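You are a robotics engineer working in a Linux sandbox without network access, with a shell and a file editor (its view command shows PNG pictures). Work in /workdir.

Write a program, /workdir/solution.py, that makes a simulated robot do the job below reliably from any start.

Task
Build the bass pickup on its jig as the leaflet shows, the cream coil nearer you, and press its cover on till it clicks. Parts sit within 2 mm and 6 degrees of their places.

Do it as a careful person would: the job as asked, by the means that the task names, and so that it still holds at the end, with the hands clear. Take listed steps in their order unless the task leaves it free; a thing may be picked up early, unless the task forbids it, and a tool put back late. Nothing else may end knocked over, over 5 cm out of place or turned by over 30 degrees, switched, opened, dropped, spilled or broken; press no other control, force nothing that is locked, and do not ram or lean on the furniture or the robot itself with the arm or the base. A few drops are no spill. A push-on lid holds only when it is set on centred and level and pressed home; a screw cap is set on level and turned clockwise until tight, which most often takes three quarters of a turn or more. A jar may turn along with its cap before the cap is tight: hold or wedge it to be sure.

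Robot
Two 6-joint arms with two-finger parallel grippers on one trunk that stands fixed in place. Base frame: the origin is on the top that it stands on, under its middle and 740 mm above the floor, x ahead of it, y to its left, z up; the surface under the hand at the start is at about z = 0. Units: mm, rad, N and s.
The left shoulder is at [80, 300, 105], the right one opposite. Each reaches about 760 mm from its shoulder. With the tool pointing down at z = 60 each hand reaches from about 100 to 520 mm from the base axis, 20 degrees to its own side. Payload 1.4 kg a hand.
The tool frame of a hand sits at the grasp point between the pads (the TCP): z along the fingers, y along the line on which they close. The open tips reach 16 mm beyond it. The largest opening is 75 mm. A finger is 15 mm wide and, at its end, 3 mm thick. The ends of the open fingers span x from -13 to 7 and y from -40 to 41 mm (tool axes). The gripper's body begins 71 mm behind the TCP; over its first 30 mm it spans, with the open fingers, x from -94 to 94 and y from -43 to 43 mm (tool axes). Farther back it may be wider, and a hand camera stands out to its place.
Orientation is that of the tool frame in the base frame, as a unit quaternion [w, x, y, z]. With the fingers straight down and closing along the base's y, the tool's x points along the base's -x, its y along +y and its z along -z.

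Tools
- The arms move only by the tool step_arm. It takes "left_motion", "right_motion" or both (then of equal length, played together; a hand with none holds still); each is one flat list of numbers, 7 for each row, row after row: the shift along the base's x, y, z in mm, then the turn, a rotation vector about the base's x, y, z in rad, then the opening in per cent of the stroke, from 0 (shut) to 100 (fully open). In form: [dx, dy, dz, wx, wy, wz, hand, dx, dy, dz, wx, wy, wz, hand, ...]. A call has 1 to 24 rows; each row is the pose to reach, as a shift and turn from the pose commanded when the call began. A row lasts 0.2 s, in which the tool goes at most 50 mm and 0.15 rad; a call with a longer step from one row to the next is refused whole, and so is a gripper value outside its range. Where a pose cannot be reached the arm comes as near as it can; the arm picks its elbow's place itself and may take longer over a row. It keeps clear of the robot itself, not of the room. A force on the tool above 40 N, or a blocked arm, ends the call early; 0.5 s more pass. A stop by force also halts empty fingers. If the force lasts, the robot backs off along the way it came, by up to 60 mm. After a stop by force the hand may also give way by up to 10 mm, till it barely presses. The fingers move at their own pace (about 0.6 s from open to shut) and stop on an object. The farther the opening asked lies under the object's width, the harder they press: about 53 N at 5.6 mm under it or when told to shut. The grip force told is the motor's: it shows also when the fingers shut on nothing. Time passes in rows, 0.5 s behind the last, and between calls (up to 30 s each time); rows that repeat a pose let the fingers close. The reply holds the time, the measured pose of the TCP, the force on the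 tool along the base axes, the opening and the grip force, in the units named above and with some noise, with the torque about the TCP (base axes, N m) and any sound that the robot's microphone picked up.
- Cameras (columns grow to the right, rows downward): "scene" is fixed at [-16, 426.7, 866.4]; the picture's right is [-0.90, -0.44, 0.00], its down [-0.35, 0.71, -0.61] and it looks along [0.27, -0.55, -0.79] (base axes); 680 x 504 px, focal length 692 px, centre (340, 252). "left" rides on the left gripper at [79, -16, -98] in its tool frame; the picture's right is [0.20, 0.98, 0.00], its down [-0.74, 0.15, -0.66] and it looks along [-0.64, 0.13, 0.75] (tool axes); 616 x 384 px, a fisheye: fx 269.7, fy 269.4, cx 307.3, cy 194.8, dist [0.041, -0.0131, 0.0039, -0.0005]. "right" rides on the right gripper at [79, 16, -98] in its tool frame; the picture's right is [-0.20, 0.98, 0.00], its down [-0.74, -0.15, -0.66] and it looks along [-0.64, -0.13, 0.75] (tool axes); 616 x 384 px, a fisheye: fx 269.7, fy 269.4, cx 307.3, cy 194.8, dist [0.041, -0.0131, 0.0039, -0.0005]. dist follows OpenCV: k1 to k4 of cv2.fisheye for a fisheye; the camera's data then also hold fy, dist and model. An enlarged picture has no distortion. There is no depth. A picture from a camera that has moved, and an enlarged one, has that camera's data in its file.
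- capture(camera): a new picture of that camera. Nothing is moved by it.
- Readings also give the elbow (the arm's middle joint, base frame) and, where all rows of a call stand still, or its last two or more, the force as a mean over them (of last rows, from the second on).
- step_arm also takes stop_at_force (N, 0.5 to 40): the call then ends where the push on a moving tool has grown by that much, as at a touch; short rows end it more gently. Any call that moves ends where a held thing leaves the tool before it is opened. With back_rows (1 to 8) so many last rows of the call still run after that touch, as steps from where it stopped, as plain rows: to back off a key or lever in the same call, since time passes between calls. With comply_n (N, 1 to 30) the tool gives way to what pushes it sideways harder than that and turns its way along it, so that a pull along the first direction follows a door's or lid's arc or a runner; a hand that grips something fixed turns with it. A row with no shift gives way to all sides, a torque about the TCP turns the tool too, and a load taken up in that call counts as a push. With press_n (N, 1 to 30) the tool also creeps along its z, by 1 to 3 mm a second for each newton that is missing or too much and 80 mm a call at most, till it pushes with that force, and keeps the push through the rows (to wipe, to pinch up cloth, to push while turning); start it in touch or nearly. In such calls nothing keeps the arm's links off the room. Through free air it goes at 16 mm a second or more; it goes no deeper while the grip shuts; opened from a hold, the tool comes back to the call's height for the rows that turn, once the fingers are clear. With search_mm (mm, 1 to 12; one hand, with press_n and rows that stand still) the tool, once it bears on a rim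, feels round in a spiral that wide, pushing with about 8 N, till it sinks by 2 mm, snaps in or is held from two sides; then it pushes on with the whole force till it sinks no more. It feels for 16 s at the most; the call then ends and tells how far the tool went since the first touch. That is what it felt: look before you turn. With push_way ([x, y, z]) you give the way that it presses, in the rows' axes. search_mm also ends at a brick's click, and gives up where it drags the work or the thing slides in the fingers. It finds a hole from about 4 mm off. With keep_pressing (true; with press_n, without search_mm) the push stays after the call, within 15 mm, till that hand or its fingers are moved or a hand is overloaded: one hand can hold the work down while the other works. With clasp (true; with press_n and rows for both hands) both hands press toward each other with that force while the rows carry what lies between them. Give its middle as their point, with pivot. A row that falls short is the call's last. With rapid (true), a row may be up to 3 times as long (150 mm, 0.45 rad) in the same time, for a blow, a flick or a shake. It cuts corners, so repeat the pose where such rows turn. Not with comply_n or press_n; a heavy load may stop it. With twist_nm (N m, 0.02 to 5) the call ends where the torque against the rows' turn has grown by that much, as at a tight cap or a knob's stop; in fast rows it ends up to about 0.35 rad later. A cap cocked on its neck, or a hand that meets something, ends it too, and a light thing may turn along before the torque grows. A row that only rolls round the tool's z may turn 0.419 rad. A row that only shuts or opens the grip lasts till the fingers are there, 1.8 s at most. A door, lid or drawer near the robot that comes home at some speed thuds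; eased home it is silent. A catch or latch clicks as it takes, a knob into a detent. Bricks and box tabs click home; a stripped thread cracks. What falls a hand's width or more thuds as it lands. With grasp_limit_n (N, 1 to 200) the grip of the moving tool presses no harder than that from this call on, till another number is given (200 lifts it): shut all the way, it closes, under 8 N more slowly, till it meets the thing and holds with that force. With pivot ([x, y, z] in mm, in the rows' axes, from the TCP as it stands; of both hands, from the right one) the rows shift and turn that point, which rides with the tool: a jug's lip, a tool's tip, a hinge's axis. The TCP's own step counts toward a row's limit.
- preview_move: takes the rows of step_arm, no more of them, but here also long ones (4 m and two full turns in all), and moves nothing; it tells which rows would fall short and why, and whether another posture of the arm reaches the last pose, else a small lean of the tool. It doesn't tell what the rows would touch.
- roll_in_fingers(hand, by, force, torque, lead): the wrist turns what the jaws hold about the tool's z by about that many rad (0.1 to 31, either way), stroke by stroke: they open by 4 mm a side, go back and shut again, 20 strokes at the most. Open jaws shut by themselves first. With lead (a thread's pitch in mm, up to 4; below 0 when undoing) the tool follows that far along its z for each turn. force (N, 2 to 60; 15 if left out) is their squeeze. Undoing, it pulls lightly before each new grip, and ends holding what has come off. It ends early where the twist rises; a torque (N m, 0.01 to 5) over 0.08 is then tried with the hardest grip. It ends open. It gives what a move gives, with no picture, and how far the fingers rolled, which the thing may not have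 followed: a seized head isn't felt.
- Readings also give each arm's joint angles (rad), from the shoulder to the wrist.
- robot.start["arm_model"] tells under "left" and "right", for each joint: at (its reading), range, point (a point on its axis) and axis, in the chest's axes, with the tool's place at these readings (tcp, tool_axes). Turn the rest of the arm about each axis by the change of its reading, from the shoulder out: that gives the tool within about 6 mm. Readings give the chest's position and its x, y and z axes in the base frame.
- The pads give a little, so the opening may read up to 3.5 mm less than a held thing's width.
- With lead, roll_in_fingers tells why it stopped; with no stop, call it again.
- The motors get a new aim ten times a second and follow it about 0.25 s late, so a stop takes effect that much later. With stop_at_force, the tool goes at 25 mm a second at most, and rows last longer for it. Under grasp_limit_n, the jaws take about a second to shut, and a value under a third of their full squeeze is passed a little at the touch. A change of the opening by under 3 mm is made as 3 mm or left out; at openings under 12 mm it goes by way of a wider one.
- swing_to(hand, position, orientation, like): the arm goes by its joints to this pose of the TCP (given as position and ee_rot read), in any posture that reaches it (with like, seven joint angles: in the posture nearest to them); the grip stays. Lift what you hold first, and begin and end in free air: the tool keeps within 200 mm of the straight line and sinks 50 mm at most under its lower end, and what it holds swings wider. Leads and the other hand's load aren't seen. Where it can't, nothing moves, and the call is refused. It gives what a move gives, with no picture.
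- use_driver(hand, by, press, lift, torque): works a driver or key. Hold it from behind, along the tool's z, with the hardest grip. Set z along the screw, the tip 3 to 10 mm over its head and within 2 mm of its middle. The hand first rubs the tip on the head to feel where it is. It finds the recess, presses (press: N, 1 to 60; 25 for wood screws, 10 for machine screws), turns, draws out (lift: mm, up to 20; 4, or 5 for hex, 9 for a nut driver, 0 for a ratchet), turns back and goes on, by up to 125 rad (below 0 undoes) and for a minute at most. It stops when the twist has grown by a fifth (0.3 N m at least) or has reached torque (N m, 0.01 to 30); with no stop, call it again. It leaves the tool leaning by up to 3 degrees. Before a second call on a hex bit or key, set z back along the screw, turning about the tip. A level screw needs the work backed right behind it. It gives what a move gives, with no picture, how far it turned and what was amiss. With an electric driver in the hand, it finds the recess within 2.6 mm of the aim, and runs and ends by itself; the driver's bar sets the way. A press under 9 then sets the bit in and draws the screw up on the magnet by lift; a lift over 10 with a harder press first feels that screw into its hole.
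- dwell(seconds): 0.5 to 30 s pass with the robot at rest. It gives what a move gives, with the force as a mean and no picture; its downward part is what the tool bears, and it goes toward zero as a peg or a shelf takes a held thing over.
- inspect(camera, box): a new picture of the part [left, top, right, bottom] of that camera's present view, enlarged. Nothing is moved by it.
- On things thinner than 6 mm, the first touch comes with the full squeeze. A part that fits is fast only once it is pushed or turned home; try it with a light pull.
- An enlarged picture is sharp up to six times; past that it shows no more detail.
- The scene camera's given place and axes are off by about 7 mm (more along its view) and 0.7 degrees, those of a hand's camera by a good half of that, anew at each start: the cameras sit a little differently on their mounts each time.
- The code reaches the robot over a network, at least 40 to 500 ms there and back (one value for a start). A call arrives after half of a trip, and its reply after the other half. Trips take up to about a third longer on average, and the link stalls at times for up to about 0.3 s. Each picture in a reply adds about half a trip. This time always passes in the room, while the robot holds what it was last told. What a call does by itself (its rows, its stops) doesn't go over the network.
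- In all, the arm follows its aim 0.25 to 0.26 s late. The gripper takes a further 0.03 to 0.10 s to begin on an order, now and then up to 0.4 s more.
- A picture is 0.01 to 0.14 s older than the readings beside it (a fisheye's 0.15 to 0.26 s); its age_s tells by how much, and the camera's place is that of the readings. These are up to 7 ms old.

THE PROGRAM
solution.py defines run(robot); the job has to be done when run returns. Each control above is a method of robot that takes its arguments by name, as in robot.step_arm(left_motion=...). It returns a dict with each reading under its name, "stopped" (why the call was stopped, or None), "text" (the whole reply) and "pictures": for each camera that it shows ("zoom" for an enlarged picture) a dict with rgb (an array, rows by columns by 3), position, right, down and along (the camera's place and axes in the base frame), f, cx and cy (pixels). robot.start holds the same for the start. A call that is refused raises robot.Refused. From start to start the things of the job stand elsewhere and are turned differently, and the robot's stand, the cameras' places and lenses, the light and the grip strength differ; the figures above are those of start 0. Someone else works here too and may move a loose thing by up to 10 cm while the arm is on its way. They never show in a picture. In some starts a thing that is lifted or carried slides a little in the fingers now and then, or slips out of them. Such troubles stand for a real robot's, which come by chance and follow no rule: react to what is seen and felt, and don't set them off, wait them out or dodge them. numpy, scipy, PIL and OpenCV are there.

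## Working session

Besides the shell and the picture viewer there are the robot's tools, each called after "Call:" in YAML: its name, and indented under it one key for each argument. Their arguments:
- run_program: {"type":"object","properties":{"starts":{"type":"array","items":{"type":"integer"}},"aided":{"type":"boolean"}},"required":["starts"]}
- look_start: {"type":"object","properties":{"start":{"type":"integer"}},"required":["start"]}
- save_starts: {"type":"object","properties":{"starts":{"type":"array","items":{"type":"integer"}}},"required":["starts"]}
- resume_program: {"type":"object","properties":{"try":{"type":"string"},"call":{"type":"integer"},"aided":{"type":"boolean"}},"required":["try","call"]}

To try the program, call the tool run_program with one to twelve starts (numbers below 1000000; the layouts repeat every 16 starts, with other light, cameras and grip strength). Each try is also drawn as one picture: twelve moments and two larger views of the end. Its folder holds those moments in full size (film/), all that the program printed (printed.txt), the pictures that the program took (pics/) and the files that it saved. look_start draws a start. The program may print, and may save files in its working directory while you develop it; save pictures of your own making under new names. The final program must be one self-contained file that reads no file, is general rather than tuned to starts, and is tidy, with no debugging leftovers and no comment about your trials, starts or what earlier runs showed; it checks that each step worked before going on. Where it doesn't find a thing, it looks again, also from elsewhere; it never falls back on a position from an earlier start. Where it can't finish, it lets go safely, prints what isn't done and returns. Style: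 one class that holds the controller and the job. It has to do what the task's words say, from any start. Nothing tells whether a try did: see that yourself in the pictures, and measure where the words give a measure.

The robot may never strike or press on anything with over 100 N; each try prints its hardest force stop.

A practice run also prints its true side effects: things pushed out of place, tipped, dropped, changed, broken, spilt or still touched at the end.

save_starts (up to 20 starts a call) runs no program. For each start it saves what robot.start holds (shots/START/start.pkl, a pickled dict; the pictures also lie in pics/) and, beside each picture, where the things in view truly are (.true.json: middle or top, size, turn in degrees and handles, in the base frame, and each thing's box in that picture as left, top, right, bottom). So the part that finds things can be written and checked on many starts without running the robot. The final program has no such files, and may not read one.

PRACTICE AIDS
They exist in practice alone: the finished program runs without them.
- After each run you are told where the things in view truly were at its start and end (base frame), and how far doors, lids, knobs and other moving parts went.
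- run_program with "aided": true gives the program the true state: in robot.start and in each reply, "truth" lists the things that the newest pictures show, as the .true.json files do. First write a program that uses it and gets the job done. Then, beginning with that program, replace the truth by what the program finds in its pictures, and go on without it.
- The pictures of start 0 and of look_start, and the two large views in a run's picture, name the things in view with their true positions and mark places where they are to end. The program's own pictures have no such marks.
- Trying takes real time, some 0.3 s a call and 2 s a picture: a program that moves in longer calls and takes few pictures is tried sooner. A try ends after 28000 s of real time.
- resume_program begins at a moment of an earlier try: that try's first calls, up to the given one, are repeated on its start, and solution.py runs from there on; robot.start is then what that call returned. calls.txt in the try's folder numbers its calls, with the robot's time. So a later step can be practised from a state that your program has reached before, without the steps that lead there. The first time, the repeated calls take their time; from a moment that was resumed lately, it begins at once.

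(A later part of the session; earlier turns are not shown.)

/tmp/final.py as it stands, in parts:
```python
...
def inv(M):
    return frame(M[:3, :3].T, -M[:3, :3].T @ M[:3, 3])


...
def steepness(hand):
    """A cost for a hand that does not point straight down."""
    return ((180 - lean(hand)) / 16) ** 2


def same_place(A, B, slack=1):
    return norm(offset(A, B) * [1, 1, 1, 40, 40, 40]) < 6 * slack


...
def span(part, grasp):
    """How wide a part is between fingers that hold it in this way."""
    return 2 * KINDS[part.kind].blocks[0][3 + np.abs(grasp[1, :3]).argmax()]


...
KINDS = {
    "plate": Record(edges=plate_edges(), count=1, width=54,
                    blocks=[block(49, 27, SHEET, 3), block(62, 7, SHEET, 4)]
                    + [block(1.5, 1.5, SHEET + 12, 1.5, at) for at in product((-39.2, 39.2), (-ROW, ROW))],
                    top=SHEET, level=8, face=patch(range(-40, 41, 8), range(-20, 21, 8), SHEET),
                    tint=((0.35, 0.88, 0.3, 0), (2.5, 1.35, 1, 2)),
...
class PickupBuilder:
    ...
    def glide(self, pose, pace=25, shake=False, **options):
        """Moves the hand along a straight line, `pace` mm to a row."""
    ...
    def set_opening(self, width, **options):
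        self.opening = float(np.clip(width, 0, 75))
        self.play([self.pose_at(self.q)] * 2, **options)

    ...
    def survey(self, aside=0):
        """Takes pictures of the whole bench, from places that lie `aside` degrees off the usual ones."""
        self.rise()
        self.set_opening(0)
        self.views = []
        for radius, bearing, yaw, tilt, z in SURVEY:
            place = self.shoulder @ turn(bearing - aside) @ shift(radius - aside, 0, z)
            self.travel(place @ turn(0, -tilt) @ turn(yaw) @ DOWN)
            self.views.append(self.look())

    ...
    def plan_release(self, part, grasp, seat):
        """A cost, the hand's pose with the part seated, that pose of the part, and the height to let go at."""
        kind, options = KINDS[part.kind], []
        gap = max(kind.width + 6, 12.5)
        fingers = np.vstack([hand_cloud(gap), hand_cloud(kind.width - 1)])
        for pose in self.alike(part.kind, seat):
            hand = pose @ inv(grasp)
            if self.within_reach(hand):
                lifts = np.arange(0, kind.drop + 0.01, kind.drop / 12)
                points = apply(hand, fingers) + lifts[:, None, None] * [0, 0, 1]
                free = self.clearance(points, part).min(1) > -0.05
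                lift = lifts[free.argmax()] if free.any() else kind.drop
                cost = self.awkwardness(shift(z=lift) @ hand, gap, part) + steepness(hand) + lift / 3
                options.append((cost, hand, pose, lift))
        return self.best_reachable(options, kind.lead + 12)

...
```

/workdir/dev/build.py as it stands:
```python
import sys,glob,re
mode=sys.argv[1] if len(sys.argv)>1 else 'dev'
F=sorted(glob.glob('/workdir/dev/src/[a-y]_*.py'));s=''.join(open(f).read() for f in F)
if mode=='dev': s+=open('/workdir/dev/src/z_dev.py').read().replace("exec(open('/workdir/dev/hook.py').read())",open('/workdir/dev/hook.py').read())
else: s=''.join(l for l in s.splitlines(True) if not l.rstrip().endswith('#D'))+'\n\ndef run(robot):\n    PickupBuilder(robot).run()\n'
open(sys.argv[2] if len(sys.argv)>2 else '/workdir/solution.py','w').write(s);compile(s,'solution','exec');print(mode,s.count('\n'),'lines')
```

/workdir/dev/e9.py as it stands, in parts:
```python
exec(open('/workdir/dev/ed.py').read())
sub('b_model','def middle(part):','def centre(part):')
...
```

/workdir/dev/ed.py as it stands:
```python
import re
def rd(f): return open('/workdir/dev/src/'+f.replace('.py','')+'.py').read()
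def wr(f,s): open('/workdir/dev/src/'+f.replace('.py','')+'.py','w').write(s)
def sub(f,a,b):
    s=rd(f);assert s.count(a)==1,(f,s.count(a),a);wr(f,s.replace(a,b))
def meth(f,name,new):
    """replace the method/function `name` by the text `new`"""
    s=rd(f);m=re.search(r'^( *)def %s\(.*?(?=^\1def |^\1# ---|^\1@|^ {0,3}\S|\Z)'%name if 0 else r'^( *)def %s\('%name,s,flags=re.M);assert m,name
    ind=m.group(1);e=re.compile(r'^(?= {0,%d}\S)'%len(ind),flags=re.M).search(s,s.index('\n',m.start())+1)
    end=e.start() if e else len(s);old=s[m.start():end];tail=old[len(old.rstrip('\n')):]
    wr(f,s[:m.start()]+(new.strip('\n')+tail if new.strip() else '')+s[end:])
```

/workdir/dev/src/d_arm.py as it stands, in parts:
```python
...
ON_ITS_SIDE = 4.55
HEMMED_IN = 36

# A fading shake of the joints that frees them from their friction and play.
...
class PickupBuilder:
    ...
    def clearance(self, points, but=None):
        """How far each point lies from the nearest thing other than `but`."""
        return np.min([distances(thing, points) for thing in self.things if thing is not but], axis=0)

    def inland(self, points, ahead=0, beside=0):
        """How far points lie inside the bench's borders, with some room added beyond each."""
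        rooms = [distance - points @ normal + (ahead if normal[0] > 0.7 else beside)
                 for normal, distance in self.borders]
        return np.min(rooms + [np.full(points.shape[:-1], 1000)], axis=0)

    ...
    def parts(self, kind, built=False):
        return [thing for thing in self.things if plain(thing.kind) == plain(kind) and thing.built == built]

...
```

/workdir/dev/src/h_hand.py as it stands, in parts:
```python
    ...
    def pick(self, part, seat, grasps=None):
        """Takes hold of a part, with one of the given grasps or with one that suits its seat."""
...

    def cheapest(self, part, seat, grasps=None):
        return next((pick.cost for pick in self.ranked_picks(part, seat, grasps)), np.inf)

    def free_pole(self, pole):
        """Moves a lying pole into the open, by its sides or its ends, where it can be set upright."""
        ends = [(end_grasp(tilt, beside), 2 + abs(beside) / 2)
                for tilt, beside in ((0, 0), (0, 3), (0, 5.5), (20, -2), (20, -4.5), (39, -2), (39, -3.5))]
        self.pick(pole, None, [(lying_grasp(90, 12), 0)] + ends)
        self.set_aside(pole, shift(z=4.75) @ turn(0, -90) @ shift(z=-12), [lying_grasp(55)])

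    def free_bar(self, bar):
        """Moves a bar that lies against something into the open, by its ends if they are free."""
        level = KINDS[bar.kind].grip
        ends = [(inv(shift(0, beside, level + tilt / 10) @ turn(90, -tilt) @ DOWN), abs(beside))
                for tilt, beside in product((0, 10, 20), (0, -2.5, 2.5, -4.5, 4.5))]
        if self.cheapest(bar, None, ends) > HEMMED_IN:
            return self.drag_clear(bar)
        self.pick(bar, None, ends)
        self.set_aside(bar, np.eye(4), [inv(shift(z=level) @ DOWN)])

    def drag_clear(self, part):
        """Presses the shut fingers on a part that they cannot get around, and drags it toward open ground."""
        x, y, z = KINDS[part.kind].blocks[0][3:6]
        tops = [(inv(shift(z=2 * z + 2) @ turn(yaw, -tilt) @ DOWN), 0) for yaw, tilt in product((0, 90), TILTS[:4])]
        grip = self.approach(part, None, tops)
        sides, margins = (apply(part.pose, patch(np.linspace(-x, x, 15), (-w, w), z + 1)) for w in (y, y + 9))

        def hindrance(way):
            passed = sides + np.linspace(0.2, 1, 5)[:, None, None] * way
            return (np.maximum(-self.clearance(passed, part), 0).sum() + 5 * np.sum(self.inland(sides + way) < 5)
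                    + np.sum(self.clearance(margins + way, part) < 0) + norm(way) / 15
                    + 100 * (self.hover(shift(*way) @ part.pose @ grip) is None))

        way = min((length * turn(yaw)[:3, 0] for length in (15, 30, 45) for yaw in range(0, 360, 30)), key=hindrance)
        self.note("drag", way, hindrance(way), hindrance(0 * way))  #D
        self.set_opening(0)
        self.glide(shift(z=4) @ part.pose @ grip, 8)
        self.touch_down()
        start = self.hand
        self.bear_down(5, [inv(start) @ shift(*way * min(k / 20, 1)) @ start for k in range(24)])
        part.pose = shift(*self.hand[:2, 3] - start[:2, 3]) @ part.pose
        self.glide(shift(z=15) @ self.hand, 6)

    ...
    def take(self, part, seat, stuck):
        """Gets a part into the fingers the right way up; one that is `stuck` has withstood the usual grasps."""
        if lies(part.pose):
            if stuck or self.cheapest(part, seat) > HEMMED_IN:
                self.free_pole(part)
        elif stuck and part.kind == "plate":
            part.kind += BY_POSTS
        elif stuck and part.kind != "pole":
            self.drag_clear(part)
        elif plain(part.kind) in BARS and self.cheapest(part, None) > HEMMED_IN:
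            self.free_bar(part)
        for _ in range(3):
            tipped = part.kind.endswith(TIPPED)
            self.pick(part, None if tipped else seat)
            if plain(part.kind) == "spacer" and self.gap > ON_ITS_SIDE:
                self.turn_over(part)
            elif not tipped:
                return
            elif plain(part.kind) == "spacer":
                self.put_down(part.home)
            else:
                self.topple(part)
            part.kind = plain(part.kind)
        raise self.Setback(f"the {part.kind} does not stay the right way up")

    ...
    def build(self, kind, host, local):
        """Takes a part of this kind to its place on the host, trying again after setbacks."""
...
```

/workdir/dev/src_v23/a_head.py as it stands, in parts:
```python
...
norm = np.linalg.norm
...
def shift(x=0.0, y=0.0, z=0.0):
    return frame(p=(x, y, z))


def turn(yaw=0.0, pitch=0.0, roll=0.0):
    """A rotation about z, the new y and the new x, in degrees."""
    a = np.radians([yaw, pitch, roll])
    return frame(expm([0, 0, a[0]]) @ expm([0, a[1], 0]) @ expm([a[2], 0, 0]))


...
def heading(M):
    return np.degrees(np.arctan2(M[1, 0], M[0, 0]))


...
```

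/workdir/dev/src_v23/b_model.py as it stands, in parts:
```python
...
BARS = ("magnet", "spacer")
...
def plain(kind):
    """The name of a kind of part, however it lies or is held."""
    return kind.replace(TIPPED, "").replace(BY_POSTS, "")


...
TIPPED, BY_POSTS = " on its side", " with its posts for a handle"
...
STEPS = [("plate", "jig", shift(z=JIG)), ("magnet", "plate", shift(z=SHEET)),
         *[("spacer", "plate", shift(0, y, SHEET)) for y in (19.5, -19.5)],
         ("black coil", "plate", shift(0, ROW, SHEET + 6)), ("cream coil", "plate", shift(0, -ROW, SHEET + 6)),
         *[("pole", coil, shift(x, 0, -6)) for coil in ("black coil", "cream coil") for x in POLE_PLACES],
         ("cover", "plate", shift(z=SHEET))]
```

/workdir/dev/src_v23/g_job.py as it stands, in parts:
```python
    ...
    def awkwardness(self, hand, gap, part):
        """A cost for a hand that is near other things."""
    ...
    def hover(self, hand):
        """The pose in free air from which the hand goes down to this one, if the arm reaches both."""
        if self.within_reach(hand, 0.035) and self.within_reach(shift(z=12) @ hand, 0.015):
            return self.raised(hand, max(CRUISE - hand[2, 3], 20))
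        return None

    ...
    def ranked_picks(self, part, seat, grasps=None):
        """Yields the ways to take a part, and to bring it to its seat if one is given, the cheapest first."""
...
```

```bash
cd /workdir; for d in runs/03[56]_* runs/04[13]_*; do grep -E "== |plan |SETBACK|aside|SEAT" $d/notes.txt | awk -v d=$d '$2=="=="{k=$0} p{print "      ->",substr($0,1,110);p=0} $2=="plan" && $3>30{print d,k,"|",$0;p=1}' | sed -E 's/ +/ /g'; done | cut -c1-190
```

```text
runs/036_start188 44 == plate [ 457.53 -231.95 2.42] 9.30 68.90 | 44 plan 34.59 13.39 -91.21 59 0.75 0 0.00
 -> 74 SEAT [ 0.16 0.07 0.65 -0.64 0. 0.21] 0.26 0.95 [0.99 0.98 0.97 0.72]
runs/036_start188 514 == cover [ 356.99 -348.17 -1.77] 0.60 1103.90 | 514 plan 127.92 20.59 1.91 57 0.00 0 0.00
 -> 536 SEAT [ 0.42 0.11 1.98 0.15 -0.31 0.19] 0.51 2.31 [0.97 0.96 0.94 0.23]
runs/041_start38 550 == spacer on its side [ 334.48 -133.36 1.21] 0.18 1256.80 | 572 plan 38.47 30.00 30.00 75 0 0 0.00
 -> 596 plan 0.87 0.01 -59.36 21 0.00 0 0.00
runs/041_start38 648 == spacer on its side [ 294. -333.93 -0.76] 0.15 1470.10 | 672 plan 42.38 30.00 30.00 75 0 0 0.00
 -> 696 plan 1.20 0.01 -59.31 21 0.00 0 0.00
runs/041_start45 201 == spacer on its side [ 324.98 -148.94 0.75] 0.69 402.10 | 222 plan 38.23 30.00 30.00 75 0 0 0.00
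 -> 246 plan 0.60 0.01 -59.34 21 0.00 0 0.00
runs/041_start45 302 == spacer on its side [ 333.18 -218.49 0.11] 0.55 609.20 | 323 plan 38.12 30.00 30.00 75 0 0 0.00
 -> 346 plan 0.59 0.01 120.38 21 0.00 0 0.00
runs/041_start46 359 == spacer on its side [ 304.35 -131.58 8.72] 0.43 666.40 | 380 plan 51.44 30.00 30.00 75 0 0 0.00
 -> 397 SETBACK the fingers did not get down beside the spacer on its side 
runs/041_start46 397 == spacer on its side [ 296.9 -328.75 1.03] 0.00 726.50 | 421 plan 55.44 30.00 30.00 75 0 0 0.00
 -> 434 SETBACK the fingers did not get down beside the spacer on its side 
runs/041_start46 434 == spacer on its side [ 298.71 -329.93 1.23] 0.00 784.40 | 468 plan 59.44 30.00 30.00 75 0 0 0.00
 -> 483 SETBACK the fingers did not get down beside the spacer on its side 
runs/043_start35 342 == spacer on its side [307.11 -90.74 2.7 ] 5.12 732.40 | 356 plan 55.40 10.45 88.67 11 0 0 0.00
 -> 374 SETBACK the fingers did not close on the spacer on its side 
runs/043_start46 171 == magnet [ 267.97 -118.01 0.95] 0.25 292.10 | 184 plan 100.50 1.89 89.22 17 0.00 0 0.00
 -> 197 SETBACK the fingers did not get down beside the magnet 
runs/043_start46 197 == magnet [ 266.84 -117.78 -0.45] 0.01 385.50 | 211 plan 96.41 3.64 89.18 17 0.00 0 0.00
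 -> 225 SETBACK the fingers did not get down beside the magnet 
runs/043_start46 225 == magnet [ 266.33 -116.71 -0.6 ] 0.86 454.20 | 248 plan 103.64 5.97 89.11 17 0.00 0 0.00
 -> 262 SETBACK the fingers did not get down beside the magnet 
runs/043_start46 303 == magnet [ 266.64 -123.09 0.47] 0.51 597.70 | 316 plan 94.17 4.95 89.48 17 0.00 0 0.00
 -> 325 SETBACK the magnet was not felt where it was seen 
```

```bash
cd /workdir; cat > dev/hook.py <<'E'
RESUME=('043_46',184)
class Hook(Dev):
    def run(s):
        s.opening=0
        kind,host,local=STEPS[1]
        s.build(kind,s.parts(host,built=True)[0],local)
E
python3 dev/build.py dev; sed -n '182,186p' runs/043_start46/calls.txt
```

```text
dev 2088 lines
182 336.4 s inspect
183 340.5 s step_arm
184 340.6 s inspect
185 369.4 s step_arm
186 369.5 s inspect
```

Call:
resume_program:
  try: "runs/043_start46"
  call: 184

```text
start 46: the program ran to its end; ended at 1034 s after 365 calls; force stops 0; side effects: none; picture: runs/044_start46/film.png
truly, at the start (base frame, mm): base plate middle [180.0, 73.0, 14.0], turned 179.0 degrees; bar magnet middle [297.0, 18.0, 18.0], turned -90.0 degrees; maple spacer middle [387.0, -100.0, 18.0], turned -90.0 degrees; maple spacer middle [353.0, -100.0, 18.0], turned -90.0 degrees; cream coil middle [239.0, 21.0, 7.0], turned -87.0 degrees; black coil middle [86.0, -60.0, 7.0], turned -170.0 degrees; pole piece middle [161.0, -11.0, 12.0], turned 26.0 degrees; pole piece middle [226.0, -244.0, 12.0], turned -139.0 degrees; pole piece middle [301.0, -103.0, 20.0], turned 98.0 degrees; pole piece middle [127.0, -113.0, 12.0], turned 118.0 degrees; pole piece middle [402.0, -278.0, 20.0], turned -32.0 degrees; pole piece middle [157.0, -269.0, 12.0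], turned -34.0 degrees; pole piece middle [376.0, 25.0, 20.0], turned 112.0 degrees; pole piece middle [467.0, -139.0, 12.0], turned 53.0 degrees; pickup cover middle [223.0, -325.0, 11.0], turned -99.0 degrees; soundhole humidifier middle [408.0, -468.0, 37.0], turned -90.0 degrees
truly, at the end (base frame, mm): base plate middle [217.0, -132.0, 25.0], turned -90.0 degrees; bar magnet middle [217.0, -132.0, 23.0], turned -90.0 degrees; maple spacer middle [387.0, -100.0, 18.0], turned -90.0 degrees; maple spacer middle [353.0, -100.0, 18.0], turned -90.0 degrees; cream coil middle [236.0, 25.0, 7.0], turned -95.0 degrees; black coil middle [86.0, -60.0, 7.0], turned -170.0 degrees; pole piece middle [161.0, -11.0, 12.0], turned 26.0 degrees; pole piece middle [226.0, -244.0, 12.0], turned -139.0 degrees; pole piece middle [305.0, -118.0, 13.0], turned -162.0 degrees; pole piece middle [127.0, -113.0, 12.0], turned 118.0 degrees; pole piece middle [157.0, -269.0, 12.0], turned -34.0 degrees; pole piece middle [376.0, 25.0, 20.0], turned 112.0 degrees; pole piece middle [467.0, -139.0, 12.0], turned 53.0 degrees; pickup cover middle [223.0, -325.0, 11.0], turned -99.0 degrees; pickup parts board middle [341.0, -100.0, 8.0], turned -90.0 degrees; short tone bar middle [229.0, 593.0, 7.0], turned 0.0 degrees
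Trying again: the fingers did not get down beside the magnet.
Trying again: the fingers did not get down beside the magnet.
Trying again: the fingers did not get down beside the magnet.
Trying again: the fingers did not get down beside the magnet.
Trying again: the fingers did not get down beside the magnet.
Trying again: the fingers did not get down beside the magnet.
Trying again: the fingers did not get down beside the magnet.
Trying again: the fingers did not get down beside the magnet.
Trying again: the fingers did not get down beside the magnet.
Trying again: the fingers did not get down beside the magnet.
Trying again: the fingers did not get down beside the magnet.
```

```bash
cd /workdir; f(){ grep -v "None stops so far" runs/$1/notes.txt | grep -vE "doubts|border|found (cover|black|cream|pole)| touch " | awk -v a=$2 -v b=$3 '$1>=a && $1<=b' | cut -c1-150 | sed -E 's/ +/ /g'; }; f 044_start46 0 340; python3 dev/show.py -s520 044_46 >/dev/null; ls runs/044_start46/pics | head -30
```

```text
184 == magnet [ 267.97 -118.01 0.95] 0.25 340.60
184 plan 2.92 0.25 -0.18 75 0 0 0.00
186 track 1.00 0.01 -1.98
188 track 0.97 0.00 -2.18
192 felt 0.99 [1.8 0.6 1.7]
196 !! stopped in row 3 (right hand): the force on the tool changed by as much as was asked; the commanded pose now lies on the row's line, as far alo
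196 down [ 0.01 -0.06 6.31] [-0.5 -0.9 0.9]
196 SETBACK the fingers did not get down beside the magnet 
196 == magnet [ 268.4 -117.39 -1.18] 0.00 358.60
197 plan 15.38 10.00 -1.07 75 0 0 0.00
199 track 1.00 0.00 -1.22
201 track 1.00 0.01 0.10
205 felt -0.37 [1. 1. 3.8]
209 !! stopped in row 3 (right hand): the force on the tool changed by as much as was asked; the commanded pose now lies on the row's line, as far alo
209 down [-0.07 -0.6 3.38] [-1.4 -0.5 3.9]
210 down [-0.47 -0.3 2.88] [ 0.8 -1.4 9.3]
210 SETBACK the fingers did not get down beside the magnet 
210 == magnet [ 268.22 -118.14 -0.26] 0.01 379.20
211 plan 6.00 0.01 -1.29 75 0 0 0.00
213 track 1.00 0.00 -2.01
213 drag [ 0. 45. 0.] 29.00 30.00
220 plan 80.63 10.00 88.76 17 0.00 0 0.00
222 track 0.97 0.01 -0.89
224 track 0.97 0.01 1.41
229 felt -0.99 [0.3 0.8 3.4]
234 !! stopped in row 3 (right hand): the force on the tool changed by as much as was asked; the commanded pose now lies on the row's line, as far alo
234 down [5.29 0.23 6.51] [0.4 0.2 0.7]
234 SETBACK the fingers did not get down beside the magnet 
272 preview every row is in reach
273 preview every row is in reach
275 mat 7738.74 270 [338. -98.1]
275 found magnet 268,-78,11:0.42 264,-93,20:0.35 264,-103,20:0.26
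275 found spacer 351,-100,18:0.71 385,-99,18:0.71 375,-195,17:0.32 171,-172,17:0.23
275 == magnet [268.72 -77.99 8.34] 1.96 487.20
275 plan 9.92 1.96 88.88 28 0.00 0 0.00
277 track 0.95 0.07 2.51
277 plan 69.40 0.07 89.35 17 0.00 0 0.00
279 track 1.00 0.01 2.77
281 track 0.97 0.01 0.96
286 felt -1.14 [-0.8 0.8 5.2]
291 !! stopped in row 3 (right hand): the force on the tool changed by as much as was asked; the commanded pose now lies on the row's line, as far alo
291 down [5.21 0.8 6.2 ] [ 1.3 -0.4 1.8]
291 SETBACK the fingers did not get down beside the magnet 
291 == magnet [266.47 -82.64 -0.18] 0.01 545.90
292 plan 15.18 0.01 -1.16 75 0 0 0.00
294 track 0.97 0.01 -1.43
294 drag [ 0. 45. 0.] 22.00 28.00
301 plan 14.96 0.01 88.63 17 0.00 0 0.00
303 track 1.00 0.04 1.59
305 track 1.00 0.00 0.62
308 felt -0.43 [0.6 1.5 6.3]
312 !! stopped in row 3 (right hand): the force on the tool changed by as much as was asked; the commanded pose now lies on the row's line, as far alo
312 down [ 0.05 -0.3 6.24] [-0.2 -0.2 2.5]
312 SETBACK the fingers did not get down beside the magnet 
312 == magnet [265.02 -50.22 0.19] 0.00 589.30
313 plan 16.14 10.00 89.63 17 0.00 0 0.00
315 track 1.00 0.03 1.45
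317 track 0.96 0.06 0.93
320 felt -1.22 [ 0.1 -0.3 3.8]
324 !! stopped in row 3 (right hand): the force on the tool changed by as much as was asked; the commanded pose now lies on the row's line, as far alo
324 down [-0.74 -0.59 6.46] [ 0.1 -0.3 4.5]
324 SETBACK the fingers did not get down beside the magnet 
214_zoom.json
214_zoom.png
216_zoom.json
216_zoom.png
218_zoom.json
218_zoom.png
230_zoom.json
230_zoom.png
232_zoom.json
232_zoom.png
245_zoom.json
245_zoom.png
255_zoom.json
255_zoom.png
257_zoom.json
257_zoom.png
273_zoom.json
273_zoom.png
275_zoom.json
275_zoom.png
278_zoom.json
278_zoom.png
280_zoom.json
280_zoom.png
282_zoom.json
282_zoom.png
284_zoom.json
284_zoom.png
286_zoom.json
286_zoom.pngTraceback (most recent call last):
  File "/workdir/dev/show.py", line 23, in <module>
    w=min(len(T),1600//size);T+=[T[0]*0]*(-len(T)%w);cv2.imwrite('/workdir/v/s.png',np.vstack([np.hstack(T[i:i+w]) for i in range(0,len(T),w)]))
                                 ~^^^
IndexError: list index out of range
```

```bash
cd /workdir; cat dev/show.py; python3 dev/show.py -s520 044_46 186 188 201 213 305 317 >/dev/null
```

```text
# show.py RUN n[:x0,y0,x1,y1] ... [-raw] [-sSIZE]  -> v/s.png
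import sys,glob,pickle,json,os
exec(''.join(open(f'/workdir/dev/src/{n}.py').read() for n in('a_head','b_model','c_vision')))
def picfile(run,n): return sorted(glob.glob(f'{run}/pics/*_zoom.png'),key=lambda f:int(os.path.basename(f).split('_')[0]))[n]
def tile(run,arg,size,raw,L):
    n,_,box=arg.partition(':');i=max(k for k,r in enumerate(L['rec']) if r['n']<=int(n));r=L['rec'][i];im=cv2.imread(picfile(run,i))
    b=[int(x) for x in box.split(',')] if box else [0,0,616,616];k=size/(b[2]-b[0])
    im=cv2.resize(im[b[1]:b[3],b[0]:b[2]],None,fx=k,fy=k,interpolation=cv2.INTER_CUBIC if k>1 else cv2.INTER_AREA);best={}
    for f in r['fits']:
        if f[0] not in best or f[4]>best[f[0]][4]: best[f[0]]=f
    hand=None
    for kind,cam,p0,p1,share,count,E in ([] if raw else best.values()):
        v=Record(camera=cam,f=r['f'],centre=r['centre'],mask=np.zeros((616,616),np.uint8));v.mask=masked(v,[apply(cam@inv(L['mount']),x) for x in hand_bodies(r['gap'])])
        for p in visible_edges(v,p1,E.astype(float),v.mask)[2]: cv2.circle(im,tuple(np.rint(((p+.5-b[:2])*k-.5)*16).astype(int)),14,(0,255,0) if kind=='build' else (0,0,255),-1,cv2.LINE_AA,4)
    cv2.putText(im,os.path.basename(run)[-7:]+' %d '%r['n']+' '.join('%s %.2f'%(k[:5],f[4]) for k,f in best.items()),(3,14),0,.45,(0,255,255),1);return cv2.resize(im,(size,size))
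if __name__=='__main__':
    raw='-raw' in sys.argv;size=int(([a[2:] for a in sys.argv if a.startswith('-s')]+[400])[0]);T=[];box=''
    for a in sys.argv[1:]:
        if a.startswith('-b'): box=':'+a[2:] if a[2:] else ''
        elif a.startswith('-'): pass
        elif '_' in a: run=glob.glob('/workdir/runs/'+a.replace('_','_start'))[0];L=pickle.load(open(run+'/log.pkl','rb'))
        else: T.append(tile(run,a if ':' in a else a+box,size,raw,L))
    w=min(len(T),1600//size);T+=[T[0]*0]*(-len(T)%w);cv2.imwrite('/workdir/v/s.png',np.vstack([np.hstack(T[i:i+w]) for i in range(0,len(T),w)]))
```

View /workdir/v/s.png

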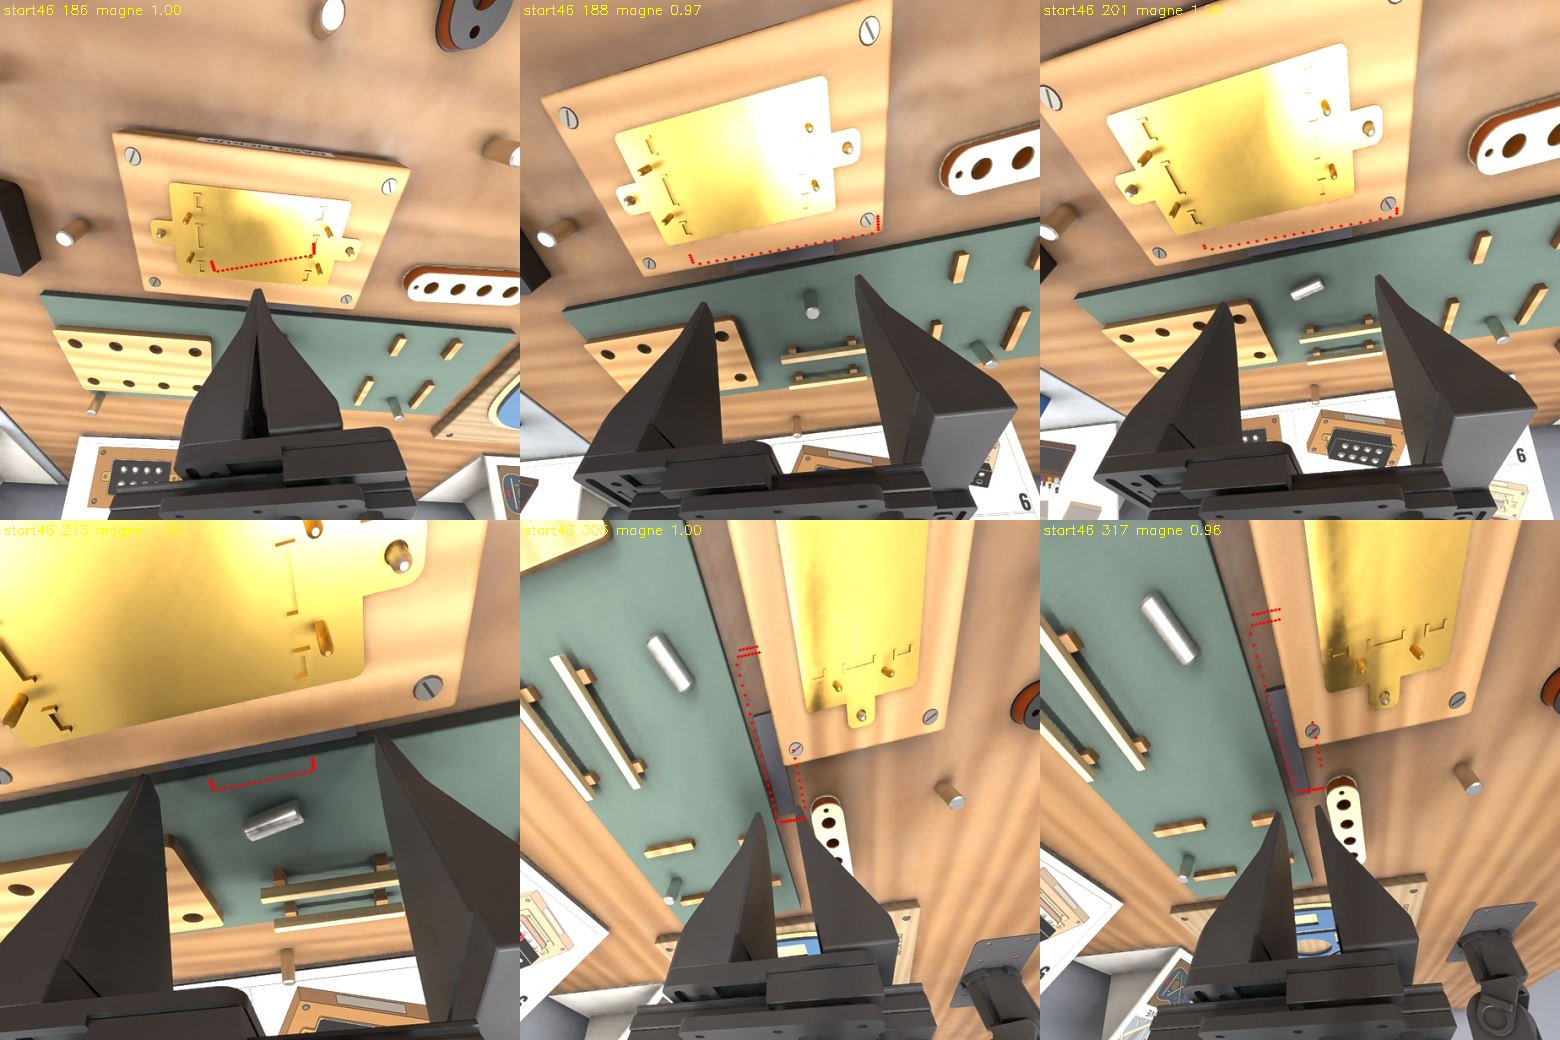

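```bash
cd /workdir; python3 - <<'E'
exec(open('/workdir/dev/ed.py').read())
meth('h_hand','free_bar','')
meth('h_hand','cheapest','''    def hemmed_in(self, part, seat=None):
        """Whether a part lies so near other things that no usual grasp is promising."""
        return next((pick.cost for pick in self.ranked_picks(part, seat)), np.inf) > 36
''')
sub('d_arm','HEMMED_IN = 36\n','')
sub('h_hand','''            if stuck or self.cheapest(part, seat) > HEMMED_IN:
                self.free_pole(part)
        elif stuck and part.kind == "plate":
            part.kind += BY_POSTS
        elif stuck and part.kind != "pole":
            self.drag_clear(part)
        elif plain(part.kind) in BARS and self.cheapest(part, None) > HEMMED_IN:
            self.free_bar(part)
''','''            if stuck or self.hemmed_in(part, seat):
                self.free_pole(part)
        elif stuck and part.kind == "plate":
            part.kind += BY_POSTS
        elif stuck and part.kind != "pole":
            self.drag_clear(part)
        for _ in range(2):
            if plain(part.kind) in BARS and self.hemmed_in(part):
                self.drag_clear(part)
''')
sub('h_hand','''            passed = sides + np.linspace(0.2, 1, 5)[:, None, None] * way
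            return (np.maximum(-self.clearance(passed, part), 0).sum() + 5 * np.sum(self.inland(sides + way) < 5)
                    + np.sum(self.clearance(margins + way, part) < 0) + norm(way) / 15
                    + 100 * (self.hover(shift(*way) @ part.pose @ grip) is None))

        way = min((length * turn(yaw)[:3, 0] for length in (15, 30, 45) for yaw in range(0, 360, 30)), key=hindrance)
''','''            passed, end = sides + np.linspace(0.1, 1, 10)[:, None, None] * way, shift(*way) @ part.pose @ grip
            return (np.maximum(-self.clearance(passed, part), 0).sum() / 2 + 5 * np.sum(self.inland(sides + way) < 5)
                    + np.sum(self.clearance(margins + way, part) < 0) + norm(way) / 15 + 100 * (self.hover(end) is None)
                    + max(self.awkwardness(shift(*-back * way) @ end, 0, part) for back in (0, 0.3, 0.6)) / 4)

        bearings = heading(part.pose) + np.arange(0, 360, 30)
        way = min((length * turn(yaw)[:3, 0] for length in (15, 30, 45, 70, 100) for yaw in bearings), key=hindrance)
''')
E
sed -n '/def take/,/def press/p' dev/src/h_hand.py; python3 dev/build.py dev
```

```text
    def take(self, part, seat, stuck):
        """Gets a part into the fingers the right way up; one that is `stuck` has withstood the usual grasps."""
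        if lies(part.pose):
            if stuck or self.hemmed_in(part, seat):
                self.free_pole(part)
        elif stuck and part.kind == "plate":
            part.kind += BY_POSTS
        elif stuck and part.kind != "pole":
            self.drag_clear(part)
        for _ in range(2):
            if plain(part.kind) in BARS and self.hemmed_in(part):
                self.drag_clear(part)
        for _ in range(3):
            tipped = part.kind.endswith(TIPPED)
            self.pick(part, None if tipped else seat)
            if plain(part.kind) == "spacer" and self.gap > ON_ITS_SIDE:
                self.turn_over(part)
            elif not tipped:
                return
            elif plain(part.kind) == "spacer":
                self.put_down(part.home)
            else:
                self.topple(part)
            part.kind = plain(part.kind)
        raise self.Setback(f"the {part.kind} does not stay the right way up")

    def press(self, part, seat, force, spots):
dev 2080 lines
```

Call:
resume_program:
  try: "runs/043_start46"
  call: 184

```text
start 46: the program ran to its end; ended at 731 s after 195 calls; force stops 0; side effects: none; picture: runs/045_start46/film.png
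truly, at the start (base frame, mm): base plate middle [180.0, 73.0, 14.0], turned 179.0 degrees; bar magnet middle [297.0, 18.0, 18.0], turned -90.0 degrees; maple spacer middle [387.0, -100.0, 18.0], turned -90.0 degrees; maple spacer middle [353.0, -100.0, 18.0], turned -90.0 degrees; cream coil middle [239.0, 21.0, 7.0], turned -87.0 degrees; black coil middle [86.0, -60.0, 7.0], turned -170.0 degrees; pole piece middle [161.0, -11.0, 12.0], turned 26.0 degrees; pole piece middle [226.0, -244.0, 12.0], turned -139.0 degrees; pole piece middle [301.0, -103.0, 20.0], turned 98.0 degrees; pole piece middle [127.0, -113.0, 12.0], turned 118.0 degrees; pole piece middle [402.0, -278.0, 20.0], turned -32.0 degrees; pole piece middle [157.0, -269.0, 12.0], turned -34.0 degrees; pole piece middle [376.0, 25.0, 20.0], turned 112.0 degrees; pole piece middle [467.0, -139.0, 12.0], turned 53.0 degrees; pickup cover middle [223.0, -325.0, 11.0], turned -99.0 degrees; soundhole humidifier middle [408.0, -468.0, 37.0], turned -90.0 degrees
truly, at the end (base frame, mm): base plate middle [217.0, -132.0, 25.0], turned -90.0 degrees; bar magnet middle [217.0, -133.0, 23.0], turned -90.0 degrees; maple spacer middle [387.0, -100.0, 18.0], turned -90.0 degrees; maple spacer middle [353.0, -100.0, 18.0], turned -90.0 degrees; cream coil middle [239.0, 21.0, 7.0], turned -87.0 degrees; black coil middle [86.0, -60.0, 7.0], turned -170.0 degrees; pole piece middle [161.0, -11.0, 12.0], turned 26.0 degrees; pole piece middle [226.0, -244.0, 12.0], turned -139.0 degrees; pole piece middle [316.0, -100.0, 13.0], turned 105.0 degrees; pole piece middle [127.0, -113.0, 12.0], turned 118.0 degrees; pole piece middle [157.0, -269.0, 12.0], turned -34.0 degrees; pole piece middle [376.0, 25.0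, 20.0], turned 112.0 degrees; pole piece middle [467.0, -139.0, 12.0], turned 53.0 degrees; pickup cover middle [223.0, -325.0, 11.0], turned -99.0 degrees; pickup parts board middle [341.0, -100.0, 8.0], turned -90.0 degrees; short tone bar middle [229.0, 593.0, 7.0], turned 0.0 degrees
Trying again: the fingers did not get down beside the magnet.
Trying again: the fingers did not get down beside the magnet.
Trying again: the fingers did not get down beside the magnet.
Trying again: the fingers did not get down beside the magnet.
Trying again: the fingers did not get down beside the magnet.
```

```bash
cd /workdir; f(){ grep -v "None stops so far" runs/$1/notes.txt | grep -vE "doubts|border|found (cover|black|cream|pole)| touch |stopped in row" | awk -v a=$2 -v b=$3 '$1>=a && $1<=b' | cut -c1-130 | sed -E 's/ +/ /g'; }; f 045_start46 0 360
```

```text
184 == magnet [ 267.97 -118.01 0.95] 0.25 340.60
184 plan 1.24 0.25 -0.18 75 0 0 0.00
186 track 1.00 0.01 -2.15
186 drag [ 1.69 69.98 0. ] 26.96 30.44
193 plan 30.50 0.01 88.62 17 0.00 0 0.00
195 track 1.00 0.04 1.21
197 track 0.96 0.04 0.34
202 felt -0.12 [-0.3 1.2 4.2]
207 down [6.17 1.08 6.8 ] [-0.7 -0.5 -1. ]
207 SETBACK the fingers did not get down beside the magnet 
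207 == magnet [265.78 -62.71 0.21] 0.04 389.80
208 plan 25.61 9.96 89.06 17 0.00 0 0.00
210 track 1.00 0.01 1.25
212 track 0.98 0.05 0.52
216 felt -0.93 [-0.9 -0.2 2.7]
221 down [-0.96 -1.71 6.49] [-0.6 -1.4 -0.9]
221 SETBACK the fingers did not get down beside the magnet 
221 == magnet [266.45 -62.91 -0.42] 0.05 416.70
222 plan 16.89 0.05 -1.17 75 0 0 0.00
224 track 1.00 0.03 -1.96
224 drag [ 0.74 44.99 0. ] 18.11 24.41
231 plan 18.83 0.03 89.06 17 0.00 0 0.00
233 track 0.96 0.02 -1.91
235 track 0.82 0.02 -2.61
238 felt 2.78 [-0.9 -0.6 3.8]
242 down [1.84 0.19 6.43] [1.3 3. 3.6]
242 SETBACK the fingers did not get down beside the magnet 
280 preview every row is in reach
281 preview every row is in reach
283 mat 7741.69 270 [338. -98.1]
283 found magnet 266,-32,9:0.40 260,-78,27:0.20 258,-41,18:0.19
283 found spacer 351,-100,18:0.72 385,-99,18:0.69 302,-259,15:0.33 260,247,16:0.27
283 == magnet [266.85 -32.78 6.38] 0.13 521.00
283 plan 1.33 0.13 89.87 28 0.00 0 0.00
285 track 0.98 0.09 4.54
287 track 0.80 0.01 4.86
291 felt -4.84 [-0.8 0.6 4.3]
295 down [ 0.45 -1.39 6.31] [-0.1 -1.3 0.9]
295 SETBACK the fingers did not get down beside the magnet 
295 == magnet [265.14 -30.63 0.05] 0.91 567.70
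296 plan 2.69 10.90 90.17 28 0 0 0.00
298 track 1.00 0.13 1.85
298 drag [-7.61 12.92 0. ] 15.57 22.44
305 plan 4.24 0.13 90.51 17 0.00 0 0.00
307 track 0.98 0.04 1.46
309 track 0.92 0.03 1.12
312 felt -0.91 [0.7 0.4 4.3]
317 down [ 0.57 -0.7 6.49] [-0.1 0. -0.5]
317 SETBACK the fingers did not get down beside the magnet 
317 == magnet [265.19 -30.09 0.21] 0.03 604.50
318 plan 14.56 0.03 90.18 17 0.00 0 0.00
320 track 0.94 0.04 1.44
322 track 0.96 0.03 1.22
325 felt -0.88 [-2.4 -2. 1. ]
330 down [-1. -0.9 0.33] [-0.6 -1. 1.6]
331 grip 11.20 32.40
331 grasp [ 0. -0.17 0. -0.21 0. 0.03]
333 held 0.90 [ 0.05 -0.03 0.02 -0.02 0.07 0.04] [0.9 0.81 0. ]
338 jig -0.77
341 held 1.00 [-0.45 0.03 2.05 -0.05 -0.3 0.09] [0.84 0.81 1. ]
341 aim [-0.68 0.27 36.59 0.13 3.83 -0.02] 2.99
343 held 0.92 [-0.03 0.02 -0.03 0.02 0.09 0.02] [0.92 0. 0. ]
343 aim [ 0.04 1.16 6.26 0.09 -0.14 -0.23] 1.27
345 held 0.87 [-0.01 0.02 -0.03 0.02 0.08 0.02] [0.87 0.8 1. ]
345 aim [ 0.14 -0.51 6.28 0.11 -0.12 0.23] 0.66
353 HEIGHT 1.78 0.80 [-1.1 -1.6 3.9]
358 jig 1.17
```

```bash
cd /workdir; python3 - <<'E'
exec(open('/workdir/dev/ed.py').read())
sub('g_job','''                hand = pose @ inv(grasp)
                repeats = sum(same_place(hand, old) for old in self.tried)
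                picks.append(Record(cost=cost + steepness(hand) + 4 * repeats + 16 / spare - 1,
                                    hand=hand, gap=min(span(part, grasp) + spare, 75), grasp=grasp))
''','''                hand = pose @ inv(grasp)
                repeats = sum(same_place(hand, old) for old in self.tried)
                gap = 0 if inv(grasp)[2, 3] > KINDS[part.kind].top else min(span(part, grasp) + spare, 75)
                picks.append(Record(cost=cost + steepness(hand) + 4 * repeats + 16 / spare - 1,
                                    hand=hand, gap=gap, grasp=grasp))
''')
sub('h_hand','''        self.set_opening(0)
        self.glide(shift(z=4) @ part.pose @ grip, 8)
''','''        self.glide(shift(z=4) @ part.pose @ grip, 8)
''')
E
cat dev/build.py; cat dev/hook_plain.py; cp dev/hook_plain.py dev/hook.py; python3 dev/build.py final /tmp/final.py; awk 'length>120{print FILENAME": "FNR": "length}' /tmp/final.py; python3 -m pyflakes /tmp/final.py 2>&1 | head; tail -12 /tmp/final.py; grep -nE "note|dbg|#D|traceback" /tmp/final.py
```

```text
import sys,glob,re
mode=sys.argv[1] if len(sys.argv)>1 else 'dev'
F=sorted(glob.glob('/workdir/dev/src/[a-y]_*.py'));s=''.join(open(f).read() for f in F)
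if mode=='dev': s+=open('/workdir/dev/src/z_dev.py').read().replace("exec(open('/workdir/dev/hook.py').read())",open('/workdir/dev/hook.py').read())
else: s=''.join(l for l in s.splitlines(True) if not l.rstrip().endswith('#D'))+'\n\ndef run(robot):\n    PickupBuilder(robot).run()\n'
open(sys.argv[2] if len(sys.argv)>2 else '/workdir/solution.py','w').write(s);compile(s,'solution','exec');print(mode,s.count('\n'),'lines')
NAMES={'base plate':'plate','bar magnet':'magnet','maple spacer':'spacer','cream coil':'cream coil','black coil':'black coil','pole piece':'pole','pickup cover':'cover','pickup parts board':'mat'}
class Hook(Dev):
    def build(s,*a):
        try: return super().build(*a)
        finally: s.save()
final 1960 lines
python3.13: No module named pyflakes
                steps.pop(0)
            print("The pickup is built and its cover has clicked home.")
        except Exception as setback:
            print(f"Stopped: {setback}. Not fitted: {', '.join(kind for kind, _, _ in steps)}.")
        try:
            self.withdraw()
        except self.troubles as setback:
            print(f"The hand is not clear of the work: {setback}.")


def run(robot):
    PickupBuilder(robot).run()
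```

```bash
cd /workdir; python3 dev/build.py final; cp -r dev/src dev/src_v24; cp solution.py dev/final_v24.py
```

```text
final 1960 lines
```

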